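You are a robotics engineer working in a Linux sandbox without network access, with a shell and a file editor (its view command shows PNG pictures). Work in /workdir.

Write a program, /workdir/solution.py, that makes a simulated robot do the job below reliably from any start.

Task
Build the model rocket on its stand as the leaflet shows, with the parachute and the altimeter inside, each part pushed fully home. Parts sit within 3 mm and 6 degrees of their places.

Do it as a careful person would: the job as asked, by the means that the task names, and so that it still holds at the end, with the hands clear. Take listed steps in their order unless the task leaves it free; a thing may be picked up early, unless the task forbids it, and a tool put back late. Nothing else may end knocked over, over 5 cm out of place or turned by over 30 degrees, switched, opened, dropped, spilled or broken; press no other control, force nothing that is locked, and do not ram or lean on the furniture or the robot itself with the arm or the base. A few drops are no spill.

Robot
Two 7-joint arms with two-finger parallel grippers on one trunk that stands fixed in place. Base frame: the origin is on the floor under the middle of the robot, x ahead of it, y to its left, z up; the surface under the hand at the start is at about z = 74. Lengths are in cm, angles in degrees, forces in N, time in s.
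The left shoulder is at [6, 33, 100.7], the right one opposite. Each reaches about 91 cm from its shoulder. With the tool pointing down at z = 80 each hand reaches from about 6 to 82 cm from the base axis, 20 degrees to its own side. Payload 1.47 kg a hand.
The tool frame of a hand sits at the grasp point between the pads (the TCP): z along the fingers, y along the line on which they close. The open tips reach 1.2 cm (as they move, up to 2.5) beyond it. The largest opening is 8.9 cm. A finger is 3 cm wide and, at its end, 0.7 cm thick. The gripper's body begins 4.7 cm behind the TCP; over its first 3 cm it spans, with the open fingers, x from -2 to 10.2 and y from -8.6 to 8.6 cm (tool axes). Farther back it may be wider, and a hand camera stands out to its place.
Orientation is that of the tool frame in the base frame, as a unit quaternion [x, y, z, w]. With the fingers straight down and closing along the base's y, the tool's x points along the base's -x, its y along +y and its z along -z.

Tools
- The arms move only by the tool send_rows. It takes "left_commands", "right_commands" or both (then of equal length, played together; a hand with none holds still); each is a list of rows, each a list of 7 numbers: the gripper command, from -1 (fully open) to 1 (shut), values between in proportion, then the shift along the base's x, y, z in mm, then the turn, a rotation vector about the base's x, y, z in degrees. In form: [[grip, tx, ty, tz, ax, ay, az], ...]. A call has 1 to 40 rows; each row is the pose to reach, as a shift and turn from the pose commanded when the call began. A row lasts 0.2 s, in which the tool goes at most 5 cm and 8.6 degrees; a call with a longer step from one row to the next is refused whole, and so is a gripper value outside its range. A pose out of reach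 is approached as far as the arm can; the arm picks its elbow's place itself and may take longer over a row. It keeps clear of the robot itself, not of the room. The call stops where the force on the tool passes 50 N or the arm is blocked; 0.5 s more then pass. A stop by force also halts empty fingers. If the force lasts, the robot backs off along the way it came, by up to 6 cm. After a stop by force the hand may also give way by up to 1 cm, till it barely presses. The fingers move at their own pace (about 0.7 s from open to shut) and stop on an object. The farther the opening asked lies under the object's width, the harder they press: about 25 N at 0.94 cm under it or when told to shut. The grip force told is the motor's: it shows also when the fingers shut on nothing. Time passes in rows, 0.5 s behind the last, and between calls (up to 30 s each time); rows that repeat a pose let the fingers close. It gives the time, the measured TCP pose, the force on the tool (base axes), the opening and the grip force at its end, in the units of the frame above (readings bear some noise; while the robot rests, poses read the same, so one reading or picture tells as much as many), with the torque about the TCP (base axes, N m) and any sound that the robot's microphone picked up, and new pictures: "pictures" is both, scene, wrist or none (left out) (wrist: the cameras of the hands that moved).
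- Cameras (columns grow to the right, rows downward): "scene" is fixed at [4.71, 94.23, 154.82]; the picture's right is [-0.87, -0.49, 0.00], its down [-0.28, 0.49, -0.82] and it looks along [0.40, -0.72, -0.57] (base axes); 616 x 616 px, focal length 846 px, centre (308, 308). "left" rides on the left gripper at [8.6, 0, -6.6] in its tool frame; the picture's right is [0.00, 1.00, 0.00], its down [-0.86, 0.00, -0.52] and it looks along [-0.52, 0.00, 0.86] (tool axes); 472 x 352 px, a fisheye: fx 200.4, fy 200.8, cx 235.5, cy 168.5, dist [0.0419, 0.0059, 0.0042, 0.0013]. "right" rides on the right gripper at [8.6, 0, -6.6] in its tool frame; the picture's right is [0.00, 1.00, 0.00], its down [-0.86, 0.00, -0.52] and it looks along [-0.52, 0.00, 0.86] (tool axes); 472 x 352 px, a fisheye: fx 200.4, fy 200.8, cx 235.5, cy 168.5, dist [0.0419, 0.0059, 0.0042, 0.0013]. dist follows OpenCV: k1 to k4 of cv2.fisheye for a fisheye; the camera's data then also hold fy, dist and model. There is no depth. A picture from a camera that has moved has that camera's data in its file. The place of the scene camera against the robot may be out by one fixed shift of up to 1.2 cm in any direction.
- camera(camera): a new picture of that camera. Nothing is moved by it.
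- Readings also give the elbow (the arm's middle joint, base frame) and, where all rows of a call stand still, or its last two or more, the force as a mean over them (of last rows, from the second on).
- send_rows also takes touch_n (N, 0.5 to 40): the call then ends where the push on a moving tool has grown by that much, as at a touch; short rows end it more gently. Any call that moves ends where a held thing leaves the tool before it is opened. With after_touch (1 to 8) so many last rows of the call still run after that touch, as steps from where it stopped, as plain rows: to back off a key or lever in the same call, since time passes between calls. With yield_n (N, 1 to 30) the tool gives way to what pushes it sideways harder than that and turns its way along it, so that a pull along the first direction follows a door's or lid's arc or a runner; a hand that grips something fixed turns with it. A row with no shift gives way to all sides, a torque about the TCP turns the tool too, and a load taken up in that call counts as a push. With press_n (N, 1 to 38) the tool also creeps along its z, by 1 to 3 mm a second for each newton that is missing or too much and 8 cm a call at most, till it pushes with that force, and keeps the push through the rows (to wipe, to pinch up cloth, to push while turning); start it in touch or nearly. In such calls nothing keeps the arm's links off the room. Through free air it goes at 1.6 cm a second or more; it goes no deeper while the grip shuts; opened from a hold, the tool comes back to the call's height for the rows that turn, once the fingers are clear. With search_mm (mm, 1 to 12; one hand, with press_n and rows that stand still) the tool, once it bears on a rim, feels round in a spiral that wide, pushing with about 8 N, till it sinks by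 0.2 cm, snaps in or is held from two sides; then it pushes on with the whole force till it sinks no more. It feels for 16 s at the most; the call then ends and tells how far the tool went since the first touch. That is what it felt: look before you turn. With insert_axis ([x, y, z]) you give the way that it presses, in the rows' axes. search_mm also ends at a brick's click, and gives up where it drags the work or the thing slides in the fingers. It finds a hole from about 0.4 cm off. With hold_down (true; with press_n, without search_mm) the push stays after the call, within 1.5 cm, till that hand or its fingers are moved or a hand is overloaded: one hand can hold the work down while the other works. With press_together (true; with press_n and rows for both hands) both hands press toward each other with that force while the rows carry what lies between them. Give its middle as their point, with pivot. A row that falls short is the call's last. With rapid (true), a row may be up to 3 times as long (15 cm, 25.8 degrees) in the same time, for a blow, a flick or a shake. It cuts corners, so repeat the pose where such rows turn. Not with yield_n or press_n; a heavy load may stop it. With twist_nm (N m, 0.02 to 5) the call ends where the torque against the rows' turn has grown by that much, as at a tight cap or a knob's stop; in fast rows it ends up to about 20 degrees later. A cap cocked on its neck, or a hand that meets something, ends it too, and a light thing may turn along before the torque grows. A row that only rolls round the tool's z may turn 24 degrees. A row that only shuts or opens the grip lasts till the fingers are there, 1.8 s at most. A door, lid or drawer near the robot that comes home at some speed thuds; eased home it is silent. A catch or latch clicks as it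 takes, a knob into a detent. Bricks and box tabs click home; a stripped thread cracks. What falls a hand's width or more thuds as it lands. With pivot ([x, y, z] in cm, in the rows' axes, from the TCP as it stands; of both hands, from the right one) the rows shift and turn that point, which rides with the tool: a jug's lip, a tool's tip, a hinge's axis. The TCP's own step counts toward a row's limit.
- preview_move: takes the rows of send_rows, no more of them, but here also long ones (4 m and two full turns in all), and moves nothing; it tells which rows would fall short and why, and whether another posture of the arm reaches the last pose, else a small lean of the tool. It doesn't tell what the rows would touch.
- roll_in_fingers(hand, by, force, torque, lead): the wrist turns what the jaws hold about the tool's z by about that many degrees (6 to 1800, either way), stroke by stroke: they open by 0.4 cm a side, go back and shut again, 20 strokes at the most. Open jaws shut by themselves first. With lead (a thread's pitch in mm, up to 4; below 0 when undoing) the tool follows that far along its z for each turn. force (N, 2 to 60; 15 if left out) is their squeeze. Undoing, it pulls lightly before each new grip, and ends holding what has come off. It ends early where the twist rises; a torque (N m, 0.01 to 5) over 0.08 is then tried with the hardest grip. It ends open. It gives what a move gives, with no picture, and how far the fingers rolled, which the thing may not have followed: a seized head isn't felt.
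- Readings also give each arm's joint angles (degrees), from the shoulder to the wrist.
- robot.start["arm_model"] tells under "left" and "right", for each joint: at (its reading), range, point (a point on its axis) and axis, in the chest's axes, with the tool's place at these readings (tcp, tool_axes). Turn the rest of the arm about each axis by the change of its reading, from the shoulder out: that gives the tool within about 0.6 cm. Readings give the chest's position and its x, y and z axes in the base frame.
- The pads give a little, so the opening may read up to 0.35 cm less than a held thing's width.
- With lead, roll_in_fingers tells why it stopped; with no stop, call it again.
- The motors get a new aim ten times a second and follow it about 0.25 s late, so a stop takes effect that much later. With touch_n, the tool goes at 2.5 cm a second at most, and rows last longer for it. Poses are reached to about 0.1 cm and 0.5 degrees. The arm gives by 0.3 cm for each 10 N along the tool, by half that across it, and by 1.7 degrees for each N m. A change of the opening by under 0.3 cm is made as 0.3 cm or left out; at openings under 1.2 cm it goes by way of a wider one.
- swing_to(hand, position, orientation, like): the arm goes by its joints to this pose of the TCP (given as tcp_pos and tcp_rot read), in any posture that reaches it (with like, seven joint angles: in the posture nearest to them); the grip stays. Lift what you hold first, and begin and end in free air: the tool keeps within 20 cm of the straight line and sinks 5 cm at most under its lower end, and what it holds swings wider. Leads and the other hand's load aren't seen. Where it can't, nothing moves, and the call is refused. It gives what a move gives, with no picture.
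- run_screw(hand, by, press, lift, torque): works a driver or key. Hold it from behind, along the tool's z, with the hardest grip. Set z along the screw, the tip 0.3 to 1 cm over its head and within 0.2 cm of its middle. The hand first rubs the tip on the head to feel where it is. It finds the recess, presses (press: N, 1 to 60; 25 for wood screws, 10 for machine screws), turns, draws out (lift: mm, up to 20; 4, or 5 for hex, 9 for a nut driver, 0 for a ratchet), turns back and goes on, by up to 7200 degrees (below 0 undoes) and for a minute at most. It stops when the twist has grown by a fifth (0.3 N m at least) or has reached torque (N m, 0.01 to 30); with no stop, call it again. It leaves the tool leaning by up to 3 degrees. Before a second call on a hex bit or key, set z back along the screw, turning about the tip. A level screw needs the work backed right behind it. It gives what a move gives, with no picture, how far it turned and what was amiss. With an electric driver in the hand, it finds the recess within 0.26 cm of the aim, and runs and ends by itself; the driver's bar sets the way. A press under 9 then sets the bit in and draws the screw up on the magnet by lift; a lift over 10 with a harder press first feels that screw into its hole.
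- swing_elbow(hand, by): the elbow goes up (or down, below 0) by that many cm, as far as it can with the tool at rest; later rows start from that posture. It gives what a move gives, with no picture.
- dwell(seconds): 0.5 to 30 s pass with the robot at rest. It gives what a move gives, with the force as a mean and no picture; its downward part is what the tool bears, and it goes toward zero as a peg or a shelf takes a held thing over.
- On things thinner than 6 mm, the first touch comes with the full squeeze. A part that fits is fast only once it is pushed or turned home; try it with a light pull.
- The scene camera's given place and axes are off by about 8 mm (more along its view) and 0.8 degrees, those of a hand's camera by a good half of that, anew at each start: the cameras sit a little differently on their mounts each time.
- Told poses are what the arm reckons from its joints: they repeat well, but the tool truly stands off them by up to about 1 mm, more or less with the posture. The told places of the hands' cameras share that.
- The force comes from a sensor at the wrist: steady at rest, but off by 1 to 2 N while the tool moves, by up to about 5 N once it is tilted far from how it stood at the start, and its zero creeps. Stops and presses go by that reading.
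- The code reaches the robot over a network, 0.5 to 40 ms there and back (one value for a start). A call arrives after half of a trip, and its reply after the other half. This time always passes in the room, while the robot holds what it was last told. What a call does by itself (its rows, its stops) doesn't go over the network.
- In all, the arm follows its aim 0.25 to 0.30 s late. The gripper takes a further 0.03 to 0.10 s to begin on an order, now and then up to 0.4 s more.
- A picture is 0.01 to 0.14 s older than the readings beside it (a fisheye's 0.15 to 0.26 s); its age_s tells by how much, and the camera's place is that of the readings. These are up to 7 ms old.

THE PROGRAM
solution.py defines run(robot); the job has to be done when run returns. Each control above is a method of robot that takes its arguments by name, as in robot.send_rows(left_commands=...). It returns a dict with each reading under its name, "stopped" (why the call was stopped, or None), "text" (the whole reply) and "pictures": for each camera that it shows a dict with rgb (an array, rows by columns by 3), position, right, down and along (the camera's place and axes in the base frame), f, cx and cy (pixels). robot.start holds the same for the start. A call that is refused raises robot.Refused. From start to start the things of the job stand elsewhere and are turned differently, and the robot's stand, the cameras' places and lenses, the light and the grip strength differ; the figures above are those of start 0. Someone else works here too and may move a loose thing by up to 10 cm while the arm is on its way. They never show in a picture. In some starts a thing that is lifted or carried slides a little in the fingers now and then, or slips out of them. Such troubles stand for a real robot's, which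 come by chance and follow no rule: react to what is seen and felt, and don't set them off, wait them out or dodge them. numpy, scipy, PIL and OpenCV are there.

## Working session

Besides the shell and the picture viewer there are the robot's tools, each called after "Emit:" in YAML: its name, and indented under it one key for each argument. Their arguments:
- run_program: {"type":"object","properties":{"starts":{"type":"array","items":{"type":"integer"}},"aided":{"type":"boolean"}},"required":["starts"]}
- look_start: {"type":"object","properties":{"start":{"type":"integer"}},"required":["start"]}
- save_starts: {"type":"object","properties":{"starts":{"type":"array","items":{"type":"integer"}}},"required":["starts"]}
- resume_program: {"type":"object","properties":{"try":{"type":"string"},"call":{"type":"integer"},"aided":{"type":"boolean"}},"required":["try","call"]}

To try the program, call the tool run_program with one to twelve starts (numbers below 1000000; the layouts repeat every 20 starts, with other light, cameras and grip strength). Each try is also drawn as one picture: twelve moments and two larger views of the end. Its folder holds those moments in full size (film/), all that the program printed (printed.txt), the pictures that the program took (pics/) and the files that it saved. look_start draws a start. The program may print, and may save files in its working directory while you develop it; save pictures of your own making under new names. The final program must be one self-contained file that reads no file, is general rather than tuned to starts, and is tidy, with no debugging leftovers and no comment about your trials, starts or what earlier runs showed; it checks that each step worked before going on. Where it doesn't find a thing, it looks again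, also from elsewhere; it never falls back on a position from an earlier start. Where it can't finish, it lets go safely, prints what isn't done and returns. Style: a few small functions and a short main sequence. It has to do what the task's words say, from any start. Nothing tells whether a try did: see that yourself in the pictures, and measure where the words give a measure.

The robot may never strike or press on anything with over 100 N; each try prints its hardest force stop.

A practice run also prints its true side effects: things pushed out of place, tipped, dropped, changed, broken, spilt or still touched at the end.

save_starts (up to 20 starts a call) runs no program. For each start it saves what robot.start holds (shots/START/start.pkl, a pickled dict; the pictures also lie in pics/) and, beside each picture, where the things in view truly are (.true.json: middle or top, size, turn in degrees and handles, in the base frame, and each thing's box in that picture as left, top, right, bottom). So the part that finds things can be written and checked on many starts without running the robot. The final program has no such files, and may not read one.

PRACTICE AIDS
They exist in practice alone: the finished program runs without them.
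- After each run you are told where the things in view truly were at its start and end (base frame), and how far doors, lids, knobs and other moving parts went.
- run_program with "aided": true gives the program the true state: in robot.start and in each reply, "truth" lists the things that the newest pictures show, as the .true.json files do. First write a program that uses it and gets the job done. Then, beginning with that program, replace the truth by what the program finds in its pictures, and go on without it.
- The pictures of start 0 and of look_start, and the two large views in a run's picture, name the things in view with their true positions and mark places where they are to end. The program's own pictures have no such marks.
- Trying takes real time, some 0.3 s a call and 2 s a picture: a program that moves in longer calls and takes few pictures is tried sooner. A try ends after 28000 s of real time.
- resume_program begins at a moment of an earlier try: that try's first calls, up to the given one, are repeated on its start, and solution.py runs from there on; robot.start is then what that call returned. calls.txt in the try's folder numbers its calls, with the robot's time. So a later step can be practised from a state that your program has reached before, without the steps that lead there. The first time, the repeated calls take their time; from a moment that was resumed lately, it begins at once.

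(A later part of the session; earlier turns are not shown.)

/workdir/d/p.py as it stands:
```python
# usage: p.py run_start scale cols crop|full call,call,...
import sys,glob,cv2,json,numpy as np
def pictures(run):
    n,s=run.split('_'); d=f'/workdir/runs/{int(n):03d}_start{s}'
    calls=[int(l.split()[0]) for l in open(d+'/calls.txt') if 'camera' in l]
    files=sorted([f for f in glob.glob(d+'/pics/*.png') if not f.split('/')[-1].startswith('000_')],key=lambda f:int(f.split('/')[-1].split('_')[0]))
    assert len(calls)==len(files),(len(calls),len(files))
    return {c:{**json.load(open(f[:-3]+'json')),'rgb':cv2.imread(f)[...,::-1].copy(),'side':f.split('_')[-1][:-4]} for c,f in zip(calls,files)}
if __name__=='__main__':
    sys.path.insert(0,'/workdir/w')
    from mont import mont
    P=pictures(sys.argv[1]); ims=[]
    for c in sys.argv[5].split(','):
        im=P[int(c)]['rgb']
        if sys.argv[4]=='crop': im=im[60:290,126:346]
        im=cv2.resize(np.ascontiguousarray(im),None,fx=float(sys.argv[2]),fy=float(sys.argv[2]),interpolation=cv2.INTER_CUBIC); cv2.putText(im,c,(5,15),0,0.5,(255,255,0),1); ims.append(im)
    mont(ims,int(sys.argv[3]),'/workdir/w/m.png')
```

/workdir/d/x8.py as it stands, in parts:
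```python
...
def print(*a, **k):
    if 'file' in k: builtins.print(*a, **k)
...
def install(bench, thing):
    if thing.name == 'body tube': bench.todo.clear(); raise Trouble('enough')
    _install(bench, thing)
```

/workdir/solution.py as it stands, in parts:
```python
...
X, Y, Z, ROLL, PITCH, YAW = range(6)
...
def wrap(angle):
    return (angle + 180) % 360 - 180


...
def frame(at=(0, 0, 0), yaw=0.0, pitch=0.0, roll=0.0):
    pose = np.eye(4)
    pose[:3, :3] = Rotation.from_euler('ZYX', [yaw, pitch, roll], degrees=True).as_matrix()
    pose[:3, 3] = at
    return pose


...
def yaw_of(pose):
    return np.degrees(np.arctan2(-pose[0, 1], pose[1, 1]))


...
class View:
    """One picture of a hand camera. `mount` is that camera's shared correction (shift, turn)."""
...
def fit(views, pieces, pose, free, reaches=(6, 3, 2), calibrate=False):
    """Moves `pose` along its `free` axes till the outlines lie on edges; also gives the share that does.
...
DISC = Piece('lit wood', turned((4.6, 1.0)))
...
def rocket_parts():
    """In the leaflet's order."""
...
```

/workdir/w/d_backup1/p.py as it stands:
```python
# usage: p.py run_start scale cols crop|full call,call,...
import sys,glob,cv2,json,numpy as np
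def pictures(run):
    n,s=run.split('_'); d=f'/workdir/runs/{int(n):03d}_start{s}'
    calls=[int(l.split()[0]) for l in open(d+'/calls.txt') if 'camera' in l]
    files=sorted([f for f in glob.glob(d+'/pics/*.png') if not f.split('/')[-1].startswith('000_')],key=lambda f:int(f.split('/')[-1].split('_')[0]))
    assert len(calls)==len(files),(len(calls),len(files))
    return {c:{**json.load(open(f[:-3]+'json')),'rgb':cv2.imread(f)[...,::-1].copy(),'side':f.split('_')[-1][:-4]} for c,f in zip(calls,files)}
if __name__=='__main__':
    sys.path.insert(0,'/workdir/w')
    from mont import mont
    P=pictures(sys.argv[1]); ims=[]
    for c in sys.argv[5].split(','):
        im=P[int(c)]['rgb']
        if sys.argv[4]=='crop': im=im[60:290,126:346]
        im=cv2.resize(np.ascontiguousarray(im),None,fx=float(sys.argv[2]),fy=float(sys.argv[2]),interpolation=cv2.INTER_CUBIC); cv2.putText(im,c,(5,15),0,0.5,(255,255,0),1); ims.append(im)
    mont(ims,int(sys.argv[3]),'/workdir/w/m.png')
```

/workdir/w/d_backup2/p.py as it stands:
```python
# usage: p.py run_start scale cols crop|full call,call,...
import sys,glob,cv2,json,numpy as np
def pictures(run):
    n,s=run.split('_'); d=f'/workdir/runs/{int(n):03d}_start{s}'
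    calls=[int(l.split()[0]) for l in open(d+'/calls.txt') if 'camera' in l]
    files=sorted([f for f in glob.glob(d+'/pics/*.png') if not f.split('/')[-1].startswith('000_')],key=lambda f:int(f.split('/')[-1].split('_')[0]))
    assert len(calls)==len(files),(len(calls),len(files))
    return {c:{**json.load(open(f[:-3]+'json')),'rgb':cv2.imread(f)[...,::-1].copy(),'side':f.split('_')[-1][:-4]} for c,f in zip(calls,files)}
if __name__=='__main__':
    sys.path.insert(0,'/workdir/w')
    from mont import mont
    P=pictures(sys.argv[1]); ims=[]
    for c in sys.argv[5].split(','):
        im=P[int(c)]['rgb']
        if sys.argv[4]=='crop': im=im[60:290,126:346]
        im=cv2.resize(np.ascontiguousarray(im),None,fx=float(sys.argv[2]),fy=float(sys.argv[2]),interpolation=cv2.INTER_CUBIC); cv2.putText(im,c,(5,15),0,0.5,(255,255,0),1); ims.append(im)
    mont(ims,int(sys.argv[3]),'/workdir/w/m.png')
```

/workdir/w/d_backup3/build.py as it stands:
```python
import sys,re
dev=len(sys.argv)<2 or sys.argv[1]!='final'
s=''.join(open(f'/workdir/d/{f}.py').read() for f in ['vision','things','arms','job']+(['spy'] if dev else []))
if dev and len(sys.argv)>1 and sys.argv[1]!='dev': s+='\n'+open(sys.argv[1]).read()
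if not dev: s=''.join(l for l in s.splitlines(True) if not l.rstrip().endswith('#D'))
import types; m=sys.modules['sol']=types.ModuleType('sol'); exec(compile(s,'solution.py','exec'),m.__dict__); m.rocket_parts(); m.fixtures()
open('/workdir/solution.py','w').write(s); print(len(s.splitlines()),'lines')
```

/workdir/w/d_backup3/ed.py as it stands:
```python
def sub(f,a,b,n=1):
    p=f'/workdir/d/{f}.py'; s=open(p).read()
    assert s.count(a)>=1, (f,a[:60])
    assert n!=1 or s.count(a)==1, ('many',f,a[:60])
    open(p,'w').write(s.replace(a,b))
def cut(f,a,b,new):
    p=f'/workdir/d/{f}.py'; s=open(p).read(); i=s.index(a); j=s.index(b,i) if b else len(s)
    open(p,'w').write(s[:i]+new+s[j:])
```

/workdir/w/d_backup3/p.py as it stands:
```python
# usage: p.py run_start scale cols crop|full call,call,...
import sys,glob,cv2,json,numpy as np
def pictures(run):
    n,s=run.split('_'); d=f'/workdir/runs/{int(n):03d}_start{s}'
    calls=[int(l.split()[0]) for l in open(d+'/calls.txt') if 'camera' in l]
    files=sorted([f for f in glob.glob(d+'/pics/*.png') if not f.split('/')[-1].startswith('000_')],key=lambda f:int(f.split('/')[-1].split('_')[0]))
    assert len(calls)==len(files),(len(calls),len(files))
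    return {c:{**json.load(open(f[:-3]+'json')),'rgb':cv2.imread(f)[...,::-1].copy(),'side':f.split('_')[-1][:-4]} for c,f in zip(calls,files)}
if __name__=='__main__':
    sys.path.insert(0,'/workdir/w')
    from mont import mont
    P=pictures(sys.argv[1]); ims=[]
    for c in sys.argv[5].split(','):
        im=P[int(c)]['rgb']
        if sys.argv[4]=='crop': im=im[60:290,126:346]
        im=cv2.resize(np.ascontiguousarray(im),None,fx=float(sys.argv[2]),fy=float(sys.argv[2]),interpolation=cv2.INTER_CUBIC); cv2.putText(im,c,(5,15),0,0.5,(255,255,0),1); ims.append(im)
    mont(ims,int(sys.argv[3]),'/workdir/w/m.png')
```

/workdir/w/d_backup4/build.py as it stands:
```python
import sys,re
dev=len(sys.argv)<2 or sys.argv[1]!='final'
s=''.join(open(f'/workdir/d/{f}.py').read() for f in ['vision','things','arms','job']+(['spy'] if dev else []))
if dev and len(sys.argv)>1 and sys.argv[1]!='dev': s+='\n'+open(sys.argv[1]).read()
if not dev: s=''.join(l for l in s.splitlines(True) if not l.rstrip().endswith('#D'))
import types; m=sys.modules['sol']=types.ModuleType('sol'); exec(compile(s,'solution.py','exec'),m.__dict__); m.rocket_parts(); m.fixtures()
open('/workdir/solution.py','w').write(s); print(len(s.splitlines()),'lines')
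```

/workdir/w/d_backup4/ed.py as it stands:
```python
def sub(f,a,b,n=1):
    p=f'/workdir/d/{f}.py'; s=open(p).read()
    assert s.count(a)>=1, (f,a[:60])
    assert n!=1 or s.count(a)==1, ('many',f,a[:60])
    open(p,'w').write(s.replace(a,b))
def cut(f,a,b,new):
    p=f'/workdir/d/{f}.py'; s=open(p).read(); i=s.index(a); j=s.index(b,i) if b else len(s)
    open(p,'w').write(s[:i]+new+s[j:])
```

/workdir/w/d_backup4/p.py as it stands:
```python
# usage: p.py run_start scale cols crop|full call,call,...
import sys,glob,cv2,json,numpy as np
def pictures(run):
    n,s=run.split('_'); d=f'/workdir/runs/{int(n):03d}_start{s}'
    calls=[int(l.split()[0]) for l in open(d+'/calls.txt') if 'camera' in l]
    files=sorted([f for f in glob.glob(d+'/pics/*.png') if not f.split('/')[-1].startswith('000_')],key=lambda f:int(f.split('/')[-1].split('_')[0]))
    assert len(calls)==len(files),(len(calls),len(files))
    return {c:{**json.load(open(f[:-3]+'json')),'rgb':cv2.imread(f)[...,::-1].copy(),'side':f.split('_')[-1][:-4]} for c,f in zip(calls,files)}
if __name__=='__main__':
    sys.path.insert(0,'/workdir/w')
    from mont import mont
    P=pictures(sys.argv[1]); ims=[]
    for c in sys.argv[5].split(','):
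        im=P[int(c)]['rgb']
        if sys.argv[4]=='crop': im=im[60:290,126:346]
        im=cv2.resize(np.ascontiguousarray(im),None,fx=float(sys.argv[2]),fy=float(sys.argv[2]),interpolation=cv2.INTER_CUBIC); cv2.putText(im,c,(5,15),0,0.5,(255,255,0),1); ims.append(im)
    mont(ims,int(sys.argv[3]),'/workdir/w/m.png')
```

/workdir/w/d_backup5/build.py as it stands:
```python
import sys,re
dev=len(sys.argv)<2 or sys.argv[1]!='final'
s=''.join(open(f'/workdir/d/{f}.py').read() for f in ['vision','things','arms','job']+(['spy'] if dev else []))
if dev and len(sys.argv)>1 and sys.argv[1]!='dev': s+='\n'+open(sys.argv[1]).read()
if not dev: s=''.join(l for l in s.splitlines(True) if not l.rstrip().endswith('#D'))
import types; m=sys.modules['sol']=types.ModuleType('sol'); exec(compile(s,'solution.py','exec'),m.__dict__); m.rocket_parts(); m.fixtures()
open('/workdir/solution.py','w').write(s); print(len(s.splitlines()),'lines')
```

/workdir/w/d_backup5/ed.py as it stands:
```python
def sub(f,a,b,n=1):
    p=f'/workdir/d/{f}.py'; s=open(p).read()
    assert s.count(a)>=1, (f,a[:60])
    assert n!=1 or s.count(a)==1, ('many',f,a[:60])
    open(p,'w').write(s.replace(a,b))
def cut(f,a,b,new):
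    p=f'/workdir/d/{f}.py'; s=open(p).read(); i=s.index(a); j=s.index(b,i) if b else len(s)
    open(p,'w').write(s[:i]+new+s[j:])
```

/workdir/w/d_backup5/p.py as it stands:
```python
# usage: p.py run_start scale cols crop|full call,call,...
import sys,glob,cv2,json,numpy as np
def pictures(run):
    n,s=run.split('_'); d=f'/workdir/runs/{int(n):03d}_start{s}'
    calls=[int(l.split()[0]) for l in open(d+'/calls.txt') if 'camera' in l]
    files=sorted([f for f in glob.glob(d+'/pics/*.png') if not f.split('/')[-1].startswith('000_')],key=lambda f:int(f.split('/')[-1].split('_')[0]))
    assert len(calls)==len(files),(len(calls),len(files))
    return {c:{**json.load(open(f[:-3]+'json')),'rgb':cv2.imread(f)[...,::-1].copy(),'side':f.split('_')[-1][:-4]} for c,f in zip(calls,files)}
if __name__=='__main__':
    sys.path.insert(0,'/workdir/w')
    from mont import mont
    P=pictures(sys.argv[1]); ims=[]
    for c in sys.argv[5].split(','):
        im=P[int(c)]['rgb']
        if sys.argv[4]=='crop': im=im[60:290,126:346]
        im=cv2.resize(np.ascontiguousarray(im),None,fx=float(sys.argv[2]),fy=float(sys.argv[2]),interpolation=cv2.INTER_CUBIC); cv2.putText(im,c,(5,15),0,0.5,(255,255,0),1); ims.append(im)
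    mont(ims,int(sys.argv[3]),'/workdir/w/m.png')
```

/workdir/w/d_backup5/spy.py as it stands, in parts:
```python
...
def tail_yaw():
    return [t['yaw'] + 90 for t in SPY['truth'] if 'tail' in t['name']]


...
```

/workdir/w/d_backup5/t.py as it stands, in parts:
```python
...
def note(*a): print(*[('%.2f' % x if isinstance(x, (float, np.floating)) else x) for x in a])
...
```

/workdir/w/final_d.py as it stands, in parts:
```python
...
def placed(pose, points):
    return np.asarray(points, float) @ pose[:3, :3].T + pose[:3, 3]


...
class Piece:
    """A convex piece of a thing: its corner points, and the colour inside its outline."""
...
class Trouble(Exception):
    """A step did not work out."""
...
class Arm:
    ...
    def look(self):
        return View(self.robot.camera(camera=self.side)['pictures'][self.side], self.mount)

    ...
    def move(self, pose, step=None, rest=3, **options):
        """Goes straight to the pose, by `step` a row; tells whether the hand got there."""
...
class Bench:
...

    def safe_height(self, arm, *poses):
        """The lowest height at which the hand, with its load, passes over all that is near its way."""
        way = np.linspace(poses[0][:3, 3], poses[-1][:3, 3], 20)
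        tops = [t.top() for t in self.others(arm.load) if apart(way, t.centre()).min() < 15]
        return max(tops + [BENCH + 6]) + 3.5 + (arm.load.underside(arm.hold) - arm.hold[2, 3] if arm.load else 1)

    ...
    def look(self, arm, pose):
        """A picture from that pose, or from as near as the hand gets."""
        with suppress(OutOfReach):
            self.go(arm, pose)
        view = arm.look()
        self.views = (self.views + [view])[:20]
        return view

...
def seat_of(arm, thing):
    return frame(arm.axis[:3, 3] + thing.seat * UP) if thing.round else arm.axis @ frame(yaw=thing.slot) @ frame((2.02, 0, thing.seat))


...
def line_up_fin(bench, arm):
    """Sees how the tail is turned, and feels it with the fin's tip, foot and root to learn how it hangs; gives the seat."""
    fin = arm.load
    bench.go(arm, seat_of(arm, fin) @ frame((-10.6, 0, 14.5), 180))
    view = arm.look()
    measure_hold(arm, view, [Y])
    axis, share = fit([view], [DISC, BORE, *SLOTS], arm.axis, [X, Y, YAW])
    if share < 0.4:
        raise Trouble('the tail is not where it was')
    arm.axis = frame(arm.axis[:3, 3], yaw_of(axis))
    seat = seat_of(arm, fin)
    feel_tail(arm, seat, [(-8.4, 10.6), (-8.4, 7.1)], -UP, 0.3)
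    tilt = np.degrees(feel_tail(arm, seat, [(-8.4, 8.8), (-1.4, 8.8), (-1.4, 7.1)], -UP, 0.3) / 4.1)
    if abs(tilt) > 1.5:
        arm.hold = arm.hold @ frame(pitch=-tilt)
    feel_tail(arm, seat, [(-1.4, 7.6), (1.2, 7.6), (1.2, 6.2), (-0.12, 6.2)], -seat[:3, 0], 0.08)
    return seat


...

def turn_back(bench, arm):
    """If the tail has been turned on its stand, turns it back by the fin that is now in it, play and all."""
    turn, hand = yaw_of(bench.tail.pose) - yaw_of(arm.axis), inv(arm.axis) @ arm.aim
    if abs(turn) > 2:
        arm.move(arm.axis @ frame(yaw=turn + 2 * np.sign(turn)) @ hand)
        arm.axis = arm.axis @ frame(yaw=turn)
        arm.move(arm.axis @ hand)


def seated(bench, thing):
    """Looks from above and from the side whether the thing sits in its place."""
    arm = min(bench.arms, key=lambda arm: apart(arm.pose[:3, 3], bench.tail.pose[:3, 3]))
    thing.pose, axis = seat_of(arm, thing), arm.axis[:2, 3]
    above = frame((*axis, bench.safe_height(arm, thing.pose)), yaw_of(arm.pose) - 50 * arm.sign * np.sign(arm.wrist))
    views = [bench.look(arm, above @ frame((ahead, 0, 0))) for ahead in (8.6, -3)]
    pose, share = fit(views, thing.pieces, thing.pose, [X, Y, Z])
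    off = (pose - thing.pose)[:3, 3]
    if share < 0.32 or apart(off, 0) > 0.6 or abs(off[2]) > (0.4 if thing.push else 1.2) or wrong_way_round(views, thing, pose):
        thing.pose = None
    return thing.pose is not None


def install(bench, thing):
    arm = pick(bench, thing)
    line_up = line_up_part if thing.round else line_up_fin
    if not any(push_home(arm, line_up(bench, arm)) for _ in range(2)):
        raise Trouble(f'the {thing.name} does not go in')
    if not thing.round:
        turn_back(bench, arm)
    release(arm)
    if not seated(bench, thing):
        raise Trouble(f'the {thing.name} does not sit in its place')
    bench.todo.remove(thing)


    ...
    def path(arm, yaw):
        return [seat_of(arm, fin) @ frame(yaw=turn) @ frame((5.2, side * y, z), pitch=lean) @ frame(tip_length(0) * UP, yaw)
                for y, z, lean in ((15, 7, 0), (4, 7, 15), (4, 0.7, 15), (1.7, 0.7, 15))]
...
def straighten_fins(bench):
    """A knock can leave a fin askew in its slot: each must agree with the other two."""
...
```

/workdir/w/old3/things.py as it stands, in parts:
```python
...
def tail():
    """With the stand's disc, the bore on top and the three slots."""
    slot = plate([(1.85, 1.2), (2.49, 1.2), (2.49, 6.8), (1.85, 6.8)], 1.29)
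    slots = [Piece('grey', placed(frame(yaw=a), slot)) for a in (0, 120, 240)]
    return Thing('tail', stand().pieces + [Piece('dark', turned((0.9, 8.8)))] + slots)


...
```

View /workdir/w/m.png

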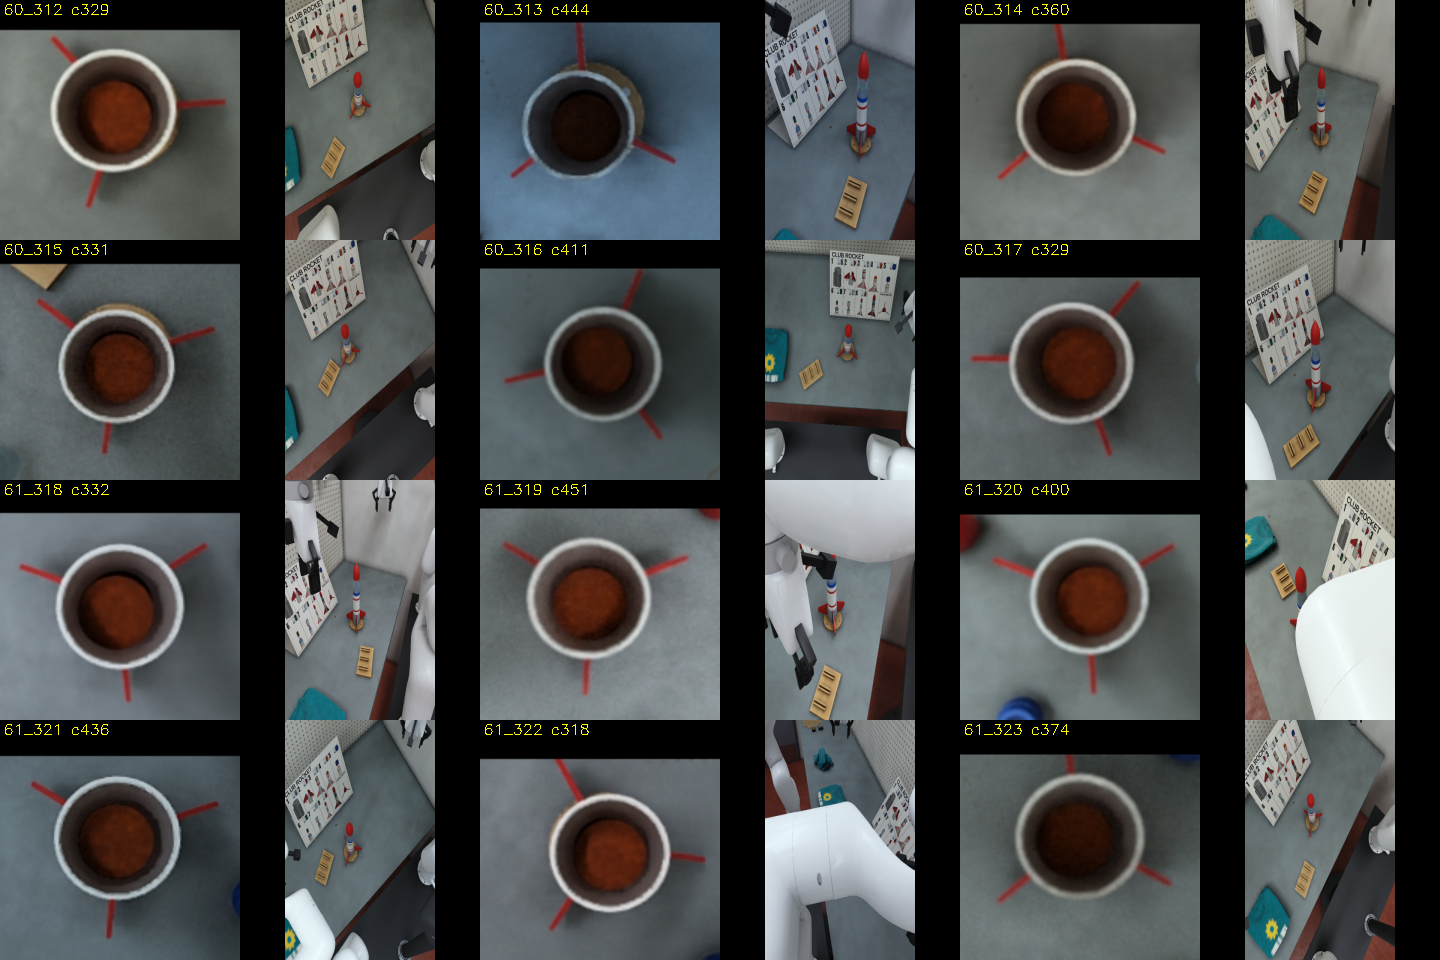

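```bash
cd /workdir; cat runs/061_start322/printed.txt; grep -v "send_rows$\|swing_to$\|camera$\|preview_move$" runs/061_start322/calls.txt | head -40 | cut -c1-160; python3 - <<'E'
import sys; sys.path[:0]=['/workdir/d']
from p import pictures
import numpy as np
P=pictures('61_322')
print([(c,p['side'][0],*np.round(p['position']).astype(int).tolist()) for c,p in P.items() if 340<c<520])
E
```

```text
Trouble: the altimeter is not where it was
Trouble: the fingers met something at the altimeter
The rocket is built.
[(354, 'l', 43, -1, 103), (357, 'l', 44, -12, 103), (363, 'l', 47, 19, 88), (369, 'l', 43, -1, 105), (372, 'l', 53, -6, 105), (377, 'l', 30, 26, 115), (380, 'l', 40, 5, 115), (384, 'l', 50, 11, 115), (389, 'r', 30, -26, 114), (392, 'r', 40, -5, 115), (396, 'r', 50, -11, 115), (401, 'l', 37, 32, 93), (404, 'l', 51, 28, 93), (407, 'l', 56, 41, 93), (410, 'l', 43, 47, 93), (416, 'l', 53, 32, 88), (425, 'l', 43, -1, 105), (428, 'l', 54, 2, 105), (433, 'l', 30, 26, 115), (436, 'l', 40, 5, 115), (440, 'l', 50, 11, 115), (445, 'r', 30, -26, 115), (448, 'r', 40, -5, 115), (452, 'r', 50, -11, 115), (457, 'l', 37, 32, 93), (460, 'l', 51, 28, 93), (463, 'l', 56, 41, 93), (466, 'l', 43, 47, 93), (472, 'l', 51, 30, 88), (475, 'l', 50, 30, 85), (483, 'l', 39, -9, 106), (498, 'l', 43, -1, 105), (501, 'l', 47, -12, 105), (507, 'r', 48, 11, 91), (510, 'r', 50, 13, 85), (518, 'r', 36, 5, 106)]
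```

```bash
cd /workdir; cat > d/t40.py <<'E'
# the tail's turn through a run, from the pictures in which the slots or fins show
import sys; sys.path[:0]=['/workdir/d','/workdir']
from p import pictures
import numpy as np, solution as S
from solution import *
P=pictures(sys.argv[1]); x,y=map(float,sys.argv[2].split(','))
fin=rocket_parts()[0]
for c,p in P.items():
    if c<90 or np.hypot(p['position'][0]-x,p['position'][1]-y)>12 or p['position'][2]>112: continue
    v=View(p,np.zeros(6)); out=[]
    pose,share=fit([v],[DISC],frame((x,y,74)),[X,Y],(16,8,3))
    for k in (0,120,240):
        r=[fit([v],fin.pieces,frame(pose[:3,3],k+d)@frame((2.02,0,1.7)),[X,Y,YAW],(5,3,2)) for d in (-4,0,4)]
        q,s=max(r,key=lambda r:r[1]); out.append('%5.1f(%.2f)'%(wrap(yaw_of(q)-k),s) if s>0.35 else '     -     ')
    print(c,p['side'][0],np.round(p['position']),*out)
E
python3 d/t40.py 60_317 42.7,-16
```

```text
110 r [41. -5. 91.]      -           -           -     
118 r [ 43. -16.  97.]      -           -           -     
153 r [ 43. -16.  94.]  -0.2(0.61)      -           -     
156 r [50. -7. 94.]  -0.1(0.76)      -           -     
172 r [ 43. -16.  97.]  -0.2(0.76)      -           -     
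205 r [ 43. -16.  94.]  -0.6(0.73)  -0.1(0.64)      -     
208 r [46. -5. 94.]  -0.4(0.73)  -0.1(0.77)      -     
223 r [ 43. -16.  97.]  -0.4(0.74)   0.0(0.76)      -     
256 r [ 43. -16.  94.]   4.4(0.69)   4.1(0.75)  -0.3(0.48)
259 r [ 46. -27.  94.]   3.7(0.73)      -        0.5(0.78)
265 r [ 43. -20.  94.]      -           -        0.3(0.86)
268 r [ 43. -20.  88.]      -           -       -0.0(0.77)
276 r [42. -7. 99.]   4.4(0.79)   3.9(0.82)      -     
292 r [ 43. -16. 101.]   3.9(0.52)   4.3(0.45)   0.9(0.52)
295 r [ 51.  -8. 101.]   4.3(0.84)   4.2(0.69)      -     
312 r [ 42.  -7. 106.]   3.6(0.73)   4.3(0.57)      -     
329 r [ 43. -16. 101.]   3.8(0.50)   4.8(0.47)   0.4(0.51)
332 r [ 51.  -9. 101.]   4.1(0.84)   4.3(0.69)      -     
352 r [ 50.  -8. 100.]   4.1(0.75)   4.0(0.72)      -     
370 r [ 43. -16. 103.]   3.4(0.49)   4.8(0.46)   1.2(0.55)
373 r [ 54. -17. 103.]   3.9(0.84)   4.8(0.53)   1.2(0.51)
390 r [ 42.  -7. 106.]   3.9(0.75)   4.0(0.62)      -     
404 r [ 43. -16. 105.]   3.7(0.58)   4.5(0.50)   1.4(0.58)
407 r [ 51.  -9. 105.]   4.0(0.89)   3.1(0.71)      -     
413 r [ 53. -17.  91.]   3.9(0.65)      -        2.2(0.59)
416 r [ 53. -17.  85.]   3.9(0.62)      -        0.4(0.57)
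424 r [ 42.  -7. 106.]   4.1(0.73)   3.9(0.66)      -     
440 r [ 43. -16. 108.]   4.4(0.39)      -           -     
443 r [ 51.  -9. 108.]   4.2(0.85)   4.4(0.65)      -     
460 r [ 42.  -7. 110.]   3.2(0.75)   4.3(0.58)      -     
```

```bash
cd /workdir; python3 d/p.py 61_322 1 4 full 363,401,404,410,416,457,472,475; sed -n 411,424p runs/061_start322/calls.txt
```

```text
411 684.9 s send_rows
412 690.1 s swing_to
413 690.4 s preview_move
414 693.2 s send_rows
415 694.6 s send_rows
416 694.7 s camera
417 696.2 s send_rows
418 697.3 s send_rows
419 698.4 s send_rows
420 699.9 s send_rows
421 701.9 s send_rows
422 703.4 s send_rows
423 706.2 s send_rows
424 707.6 s send_rows
```

View /workdir/w/m.png

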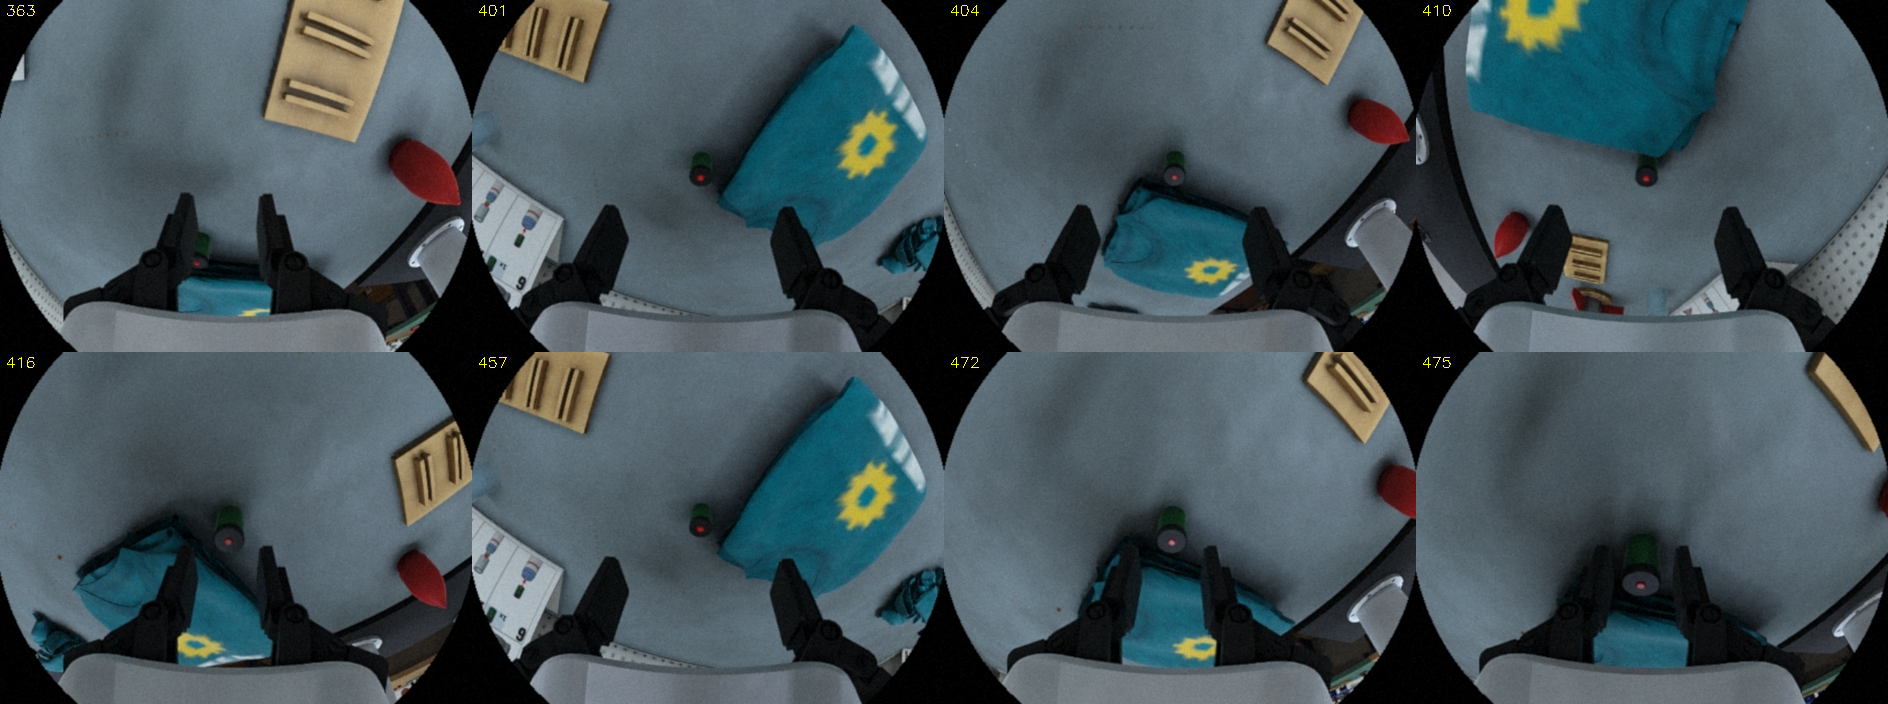

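```bash
cd /workdir; rm -rf w/d_backup6; cp -r d w/d_backup6; python3 - <<'E'
import sys; sys.path.insert(0,'d')
from ed import *
cut('job','def turn_back(bench, arm):','def seated(','''def turn_back(bench, arm):
    """If fitting the fins has turned the tail on its stand, turns it back by the body tube that is now in it."""
    fins = [Piece('red', placed(inv(arm.axis) @ seat_of(arm, fin), fin.pieces[0].corners)) for fin in bench.parts[:3]]
    view = arm.look()
    axis, share = max((fit([view], fins, arm.axis @ frame(yaw=yaw), [X, Y, YAW]) for yaw in (-6, 0, 6)), key=lambda result: result[1])
    turn = yaw_of(bench.tail.pose) - yaw_of(axis)
    note('TURN', turn, share, yaw_of(axis), tail_yaw())  #D
    if share > 0.3 and abs(turn) > 1.5:
        arm.move(axis @ frame(yaw=turn) @ inv(axis) @ arm.aim, step=0.2)
    bench.turn_axes(yaw_of(bench.tail.pose))


''')
sub('job','''    def safe_height(self''','''    def turn_axes(self, yaw):
        for arm in self.arms:
            arm.axis = frame(arm.axis[:3, 3], yaw)

    def safe_height(self''')
sub('job','''    arm.axis = frame(arm.axis[:3, 3], yaw_of(axis))
''','''    bench.turn_axes(yaw_of(axis))
''')
sub('job','''    if not thing.round:
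        turn_back(bench, arm)
''','''    if thing.name == 'body tube':
        turn_back(bench, arm)
''')
E
cat > d/x13.py <<'E'
import builtins, random
def print(*a, **k):
    if 'file' in k: builtins.print(*a, **k)
_turn_back = turn_back
def turn_back(bench, arm):
    home = bench.tail.pose
    for want in (6, -5, 3):
        bench.tail.pose = home @ frame(yaw=want); note('TURN want', want); _turn_back(bench, arm)
    bench.tail.pose = home; note('TURN want 0'); _turn_back(bench, arm)
_install = install
def install(bench, thing):
    if thing.name == 'parachute': straighten_fins(bench); bench.todo.clear(); raise Trouble('enough')
    _install(bench, thing)
E
python3 d/build.py d/x13.py
```

```text
1320 lines
```

Emit:
run_program:
  starts: [317,4,9]
  aided: true

```text
start 317: the program ran to its end; ended at 829 s after 480 calls; force stops 0; side effects: none; picture: runs/062_start317/film.png
truly, at the start (base frame, cm): rocket fin middle [34.7, 5.4, 77.3], turned -10.0 degrees; rocket fin middle [33.9, 1.0, 77.3], turned -10.0 degrees; rocket fin middle [33.1, -3.4, 77.3], turned -10.0 degrees; white body tube middle [39.7, -28.0, 78.5], turned -123.0 degrees; packed parachute middle [50.4, -12.1, 76.4], turned 15.0 degrees; blue coupler middle [24.0, -34.2, 75.7], turned -44.0 degrees; rocket altimeter middle [46.6, -37.2, 75.7], turned -115.0 degrees; clear payload tube middle [51.0, -25.6, 76.8], turned -146.0 degrees; red nose cone middle [56.4, -4.0, 77.8], turned -165.0 degrees; rocket tail middle [43.1, -16.0, 79.0], turned -90.0 degrees; fin holder middle [33.8, 1.0, 74.9], turned -100.0 degrees; folded teal t-shirt middle [38.8, 34.8, 77.1], turned -89.0 degrees; folded teal t-shirt middle [39.1, 35.2, 75.0], turned -91.0 degrees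; rocket leaflet middle [74.7, -22.4, 87.3], turned -89.0 degrees
truly, at the end (base frame, cm): rocket fin middle [40.4, -20.2, 78.2], turned -119.0 degrees; rocket fin middle [40.3, -11.9, 78.2], turned 121.0 degrees; rocket fin middle [47.6, -15.9, 78.2], turned 1.0 degrees; white body tube middle [42.7, -16.0, 85.3], turned -102.0 degrees; packed parachute middle [45.5, -1.3, 76.4], turned 21.0 degrees; blue coupler middle [24.0, -34.2, 75.7], turned -44.0 degrees; rocket altimeter middle [46.6, -37.2, 75.7], turned -115.0 degrees; clear payload tube middle [51.0, -25.6, 76.8], turned -146.0 degrees; red nose cone middle [56.4, -4.0, 77.8], turned -165.0 degrees; folded teal t-shirt middle [38.8, 34.8, 77.1], turned -89.0 degrees; folded teal t-shirt middle [39.1, 35.2, 75.0], turned -91.0 degrees; rocket tail middle [43.1, -16.0, 79.0], turned -89.0 degrees

start 4: the program ran to its end; ended at 495 s after 315 calls; force stops 0; side effects: none; picture: runs/062_start4/film.png
truly, at the start (base frame, cm): rocket fin middle [48.1, 17.7, 77.3], turned -27.0 degrees; rocket fin middle [46.0, 13.7, 77.3], turned -27.0 degrees; rocket fin middle [44.0, 9.7, 77.3], turned -27.0 degrees; white body tube middle [38.9, -38.7, 78.5], turned -8.0 degrees; packed parachute middle [53.6, -22.1, 76.4], turned 65.0 degrees; blue coupler middle [28.0, -22.5, 75.7], turned -114.0 degrees; rocket altimeter middle [48.7, -10.9, 75.7], turned 152.0 degrees; clear payload tube middle [30.5, -5.0, 76.8], turned 70.0 degrees; red nose cone middle [56.4, -5.9, 77.8], turned 44.0 degrees; rocket tail middle [43.1, -6.0, 79.0], turned -90.0 degrees; fin holder middle [45.9, 13.7, 74.9], turned -117.0 degrees; rocket leaflet middle [72.1, -10.2, 87.3], turned -89.0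 degrees; folded teal t-shirt middle [38.8, 44.8, 77.1], turned -89.0 degrees
truly, at the end (base frame, cm): rocket fin middle [47.6, -6.0, 78.2], turned 0.0 degrees; rocket fin middle [40.3, -10.2, 78.2], turned -120.0 degrees; rocket fin middle [40.3, -1.8, 78.2], turned 120.0 degrees; white body tube middle [42.7, -6.0, 85.3], turned 53.0 degrees; packed parachute middle [53.6, -22.1, 76.4], turned 65.0 degrees; blue coupler middle [28.0, -22.5, 75.7], turned -114.0 degrees; rocket altimeter middle [42.7, -21.0, 75.7], turned 137.0 degrees; clear payload tube middle [30.5, -5.0, 76.8], turned 70.0 degrees; red nose cone middle [56.4, -5.9, 77.8], turned 44.0 degrees; folded teal t-shirt middle [38.8, 44.8, 77.1], turned -89.0 degrees; folded teal t-shirt middle [39.1, 45.2, 75.0], turned -91.0 degrees

start 9: the program ran to its end; ended at 518 s after 330 calls; force stops 0; side effects: none; picture: runs/062_start9/film.png
truly, at the start (base frame, cm): rocket fin middle [37.8, 19.6, 77.3], turned 12.0 degrees; rocket fin middle [38.8, 15.2, 77.3], turned 12.0 degrees; rocket fin middle [39.7, 10.8, 77.3], turned 12.0 degrees; white body tube middle [33.1, -4.8, 78.5], turned 40.0 degrees; packed parachute middle [24.6, 1.7, 76.4], turned -36.0 degrees; blue coupler middle [43.1, -20.4, 75.7], turned 92.0 degrees; rocket altimeter middle [47.4, 28.9, 75.7], turned -16.0 degrees; clear payload tube middle [51.3, -19.3, 76.8], turned 51.0 degrees; red nose cone middle [52.3, 13.9, 77.8], turned -33.0 degrees; rocket tail middle [43.1, -1.0, 79.0], turned -90.0 degrees; rocket leaflet middle [69.1, 7.8, 87.3], turned -86.0 degrees; fin holder middle [38.7, 15.2, 74.9], turned -78.0 degrees; folded teal t-shirt middle [38.8, 49.8, 77.1], turned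 -89.0 degrees; folded teal t-shirt middle [39.1, 50.2, 75.0], turned -91.0 degrees
truly, at the end (base frame, cm): rocket fin middle [47.6, -1.0, 78.2], turned 1.0 degrees; rocket fin middle [40.4, -5.3, 78.2], turned -118.0 degrees; rocket fin middle [40.3, 3.1, 78.2], turned 121.0 degrees; white body tube middle [42.8, -1.1, 85.3], turned 63.0 degrees; packed parachute middle [24.6, 1.7, 76.4], turned -36.0 degrees; blue coupler middle [43.1, -20.4, 75.7], turned 92.0 degrees; rocket altimeter middle [47.4, 28.9, 75.7], turned -16.0 degrees; clear payload tube middle [51.3, -19.3, 76.8], turned 51.0 degrees; red nose cone middle [52.3, 13.9, 77.8], turned -33.0 degrees; folded teal t-shirt middle [38.8, 49.8, 77.1], turned -89.0 degrees; folded teal t-shirt middle [39.1, 50.2, 75.0], turned -91.0 degrees
```

```bash
cd /workdir; for f in runs/062_*/out.txt; do echo $f; grep "TURN\|TROUBLE\|skew\|  axis\|home\|seated" $f | cut -c1-170; done
```

```text
runs/062_start317/out.txt
 118  27   201    axis 0.71 [ 0.01 -0.04] 0.04 [0.0]
 146  27   247 home 0.12 [-2.5 -1.3 10.8]
 156  29   259 seated fin 1 0.73 [-0.13  0.01  0.02] err [-0.03  0.01  0.  ] true [47.6, -16.0, 78.2] tilt 0/1 [0.0]
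 169  30   281 TROUBLE the fin 2 slipped out of the fingers
 177  32   292 seated fin 2 0.00 [0. 0. 0.] err [-2.92 -5.23  3.9 ] true [43.1, -6.5, 74.3] tilt 0/90 [0.0]
 264  49   464    axis 0.71 [ 0.02 -0.  ] -0.16 [0.0]
 290  49   508 home 0.10 [-2.7  3.6  7.1]
 300  51   522 seated fin 2 0.72 [ 0.02 -0.18 -0.04] err [-0.02  0.27  0.  ] true [40.4, -11.9, 78.2] tilt 0/1 [1.0]
 313  52   547 TROUBLE the fin 3 slipped out of the fingers
 321  54   559 seated fin 3 0.00 [0. 0. 0.] err [-0.23 -8.34  0.  ] true [40.4, -11.9, 78.2] tilt 0/1 [1.0]
 388  70   694    axis 0.69 [0.02 0.07] 0.81 [1.0]
 415  70   740 home 0.10 [-4.1 -1.6 12.4]
 425  72   752 seated fin 3 0.73 [0.13 0.15 0.09] err [-0.25 -0.09  0.  ] true [40.5, -20.2, 78.2] tilt 0/1 [1.0]
 453  75   797 home 0.01 [-3.3 -0.8 12.2]
 454  75   798 TURN want 6
 455  76   798 TURN 5.24 0.57 0.75 [1.0]
 456  76   800 TURN want -5
 457  77   800 TURN -5.67 0.57 0.66 [1.0]
 458  77   802 TURN want 3
 459  78   802 TURN 2.38 0.56 0.61 [1.0]
 460  78   803 TURN want 0
 461  79   803 TURN -0.72 0.57 0.70 [1.0]
 469  81   815 seated body tube 0.81 [-0.07 -0.03 -0.08] err [-0.05  0.01  0.  ] true [42.7, -16.0, 85.3] tilt 0/0 [1.0]
 472  82   818 skew fin 1 0.85 0.73 [([40.4, -20.2, 78.2], -119.0), ([40.3, -11.9, 78.2], 121.0), ([47.6, -15.9, 78.2], 1.0)] [1.0]
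 475  83   821 skew fin 2 3.39 0.67 [([40.4, -20.2, 78.2], -119.0), ([40.3, -11.9, 78.2], 121.0), ([47.6, -15.9, 78.2], 1.0)] [1.0]
 478  84   824 skew fin 3 1.11 0.73 [([40.4, -20.2, 78.2], -119.0), ([40.3, -11.9, 78.2], 121.0), ([47.6, -15.9, 78.2], 1.0)] [1.0]
 478  84   824 TROUBLE enough
runs/062_start4/out.txt
 118  27   199    axis 0.72 [ 0.03 -0.  ] -0.05 [0.0]
 146  27   244 home 0.12 [-0.3  1.4  6.3]
 156  29   256 seated fin 1 0.67 [-0.09 -0.01  0.06] err [0.03 0.01 0.  ] true [47.6, -6.0, 78.2] tilt 0/1 [0.0]
 172  31   285    axis 0.70 [-0.06  0.02] -0.26 [0.0]
 198  31   327 home 0.08 [-2.3 -0.9  9.3]
 208  33   339 seated fin 2 0.67 [ 0.08 -0.05  0.09] err [ 0.05 -0.12  0.  ] true [40.4, -1.7, 78.2] tilt 0/1 [0.0]
 222  35   363    axis 0.69 [-0.05  0.01] -0.51 [0.0]
 248  35   406 home 0.12 [-1.1  1.5  7. ]
 258  37   417 seated fin 3 0.62 [0.07 0.11 0.03] err [-0.19 -0.13  0.  ] true [40.4, -10.1, 78.2] tilt 0/1 [-1.0]
 288  40   464 home -0.01 [-2.3 -1.9 15.7]
 289  40   465 TURN want 6
 290  41   465 TURN 6.67 0.73 -0.94 [-1.0]
 291  41   466 TURN want -5
 292  42   466 TURN -5.15 0.66 -0.12 [0.0]
 293  42   468 TURN want 3
 294  43   468 TURN 2.97 0.69 -0.25 [0.0]
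 295  43   470 TURN want 0
 296  44   470 TURN -0.03 0.65 -0.24 [0.0]
 304  46   481 seated body tube 0.62 [-0.12 -0.07 -0.05] err [ 0.19 -0.09  0.  ] true [42.7, -6.0, 85.3] tilt 0/0 [0.0]
 307  47   484 skew fin 1 -0.23 0.72 [([47.6, -6.0, 78.2], 0.0), ([40.3, -10.2, 78.2], -120.0), ([40.3, -1.8, 78.2], 120.0)] [0.0]
 310  48   487 skew fin 2 1.82 0.68 [([47.6, -6.0, 78.2], 0.0), ([40.3, -10.2, 78.2], -120.0), ([40.3, -1.8, 78.2], 120.0)] [0.0]
 313  49   490 skew fin 3 -0.11 0.79 [([47.6, -6.0, 78.2], 0.0), ([40.3, -10.2, 78.2], -120.0), ([40.3, -1.8, 78.2], 120.0)] [0.0]
 313  49   490 TROUBLE enough
runs/062_start9/out.txt
 120  27   202    axis 0.73 [0.02 0.01] -0.08 [0.0]
 147  27   247 home 0.13 [-1.2  1.6  7.3]
 157  29   260 seated fin 1 0.75 [-0.15  0.02  0.05] err [ 0.15 -0.05  0.  ] true [47.6, -1.0, 78.2] tilt 0/1 [0.0]
 171  31   286    axis 0.72 [0.03 0.02] 0.35 [0.0]
 207  31   342 home 0.11 [-1.9 -2.   8.3]
 217  33   354 seated fin 2 0.75 [-0.21 -0.24  0.06] err [0.25 0.29 0.  ] true [40.1, 3.1, 78.2] tilt 0/1 [4.0]
 233  35   380    axis 0.69 [ 0.03 -0.03] 3.96 [4.0]
 263  35   428 home 0.08 [-1.3  1.2  7. ]
 273  37   441 seated fin 3 0.76 [-0.12  0.11  0.07] err [ 0.17 -0.16  0.  ] true [40.5, -5.3, 78.2] tilt 0/1 [1.0]
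 303  40   487 home 0.01 [-2.6 -3.2 16.4]
 304  40   488 TURN want 6
 305  41   488 TURN 5.17 0.58 1.02 [1.0]
 306  41   490 TURN want -5
 307  42   490 TURN -5.90 0.66 1.09 [1.0]
 308  42   491 TURN want 3
 309  43   491 TURN 2.16 0.61 1.03 [1.0]
 310  43   493 TURN want 0
 311  44   493 TURN -0.84 0.61 1.03 [1.0]
 319  46   503 seated body tube 0.85 [-0.01 -0.09 -0.04] err [0.04 0.24 0.  ] true [42.8, -1.1, 85.3] tilt 0/0 [1.0]
 322  47   507 skew fin 1 0.09 0.73 [([47.6, -1.0, 78.2], 1.0), ([40.4, -5.3, 78.2], -118.0), ([40.3, 3.1, 78.2], 121.0)] [1.0]
 325  48   510 skew fin 2 2.23 0.72 [([47.6, -1.0, 78.2], 1.0), ([40.4, -5.3, 78.2], -118.0), ([40.3, 3.1, 78.2], 121.0)] [1.0]
 328  49   513 skew fin 3 1.56 0.74 [([47.6, -1.0, 78.2], 1.0), ([40.4, -5.3, 78.2], -118.0), ([40.3, 3.1, 78.2], 121.0)] [1.0]
 328  49   513 TROUBLE enough
```

```bash
cd /workdir; cp w/d_backup6/job.py d/job.py; python3 d/build.py final; cmp solution.py w/final_d.py && echo same
```

```text
1175 lines
same
```

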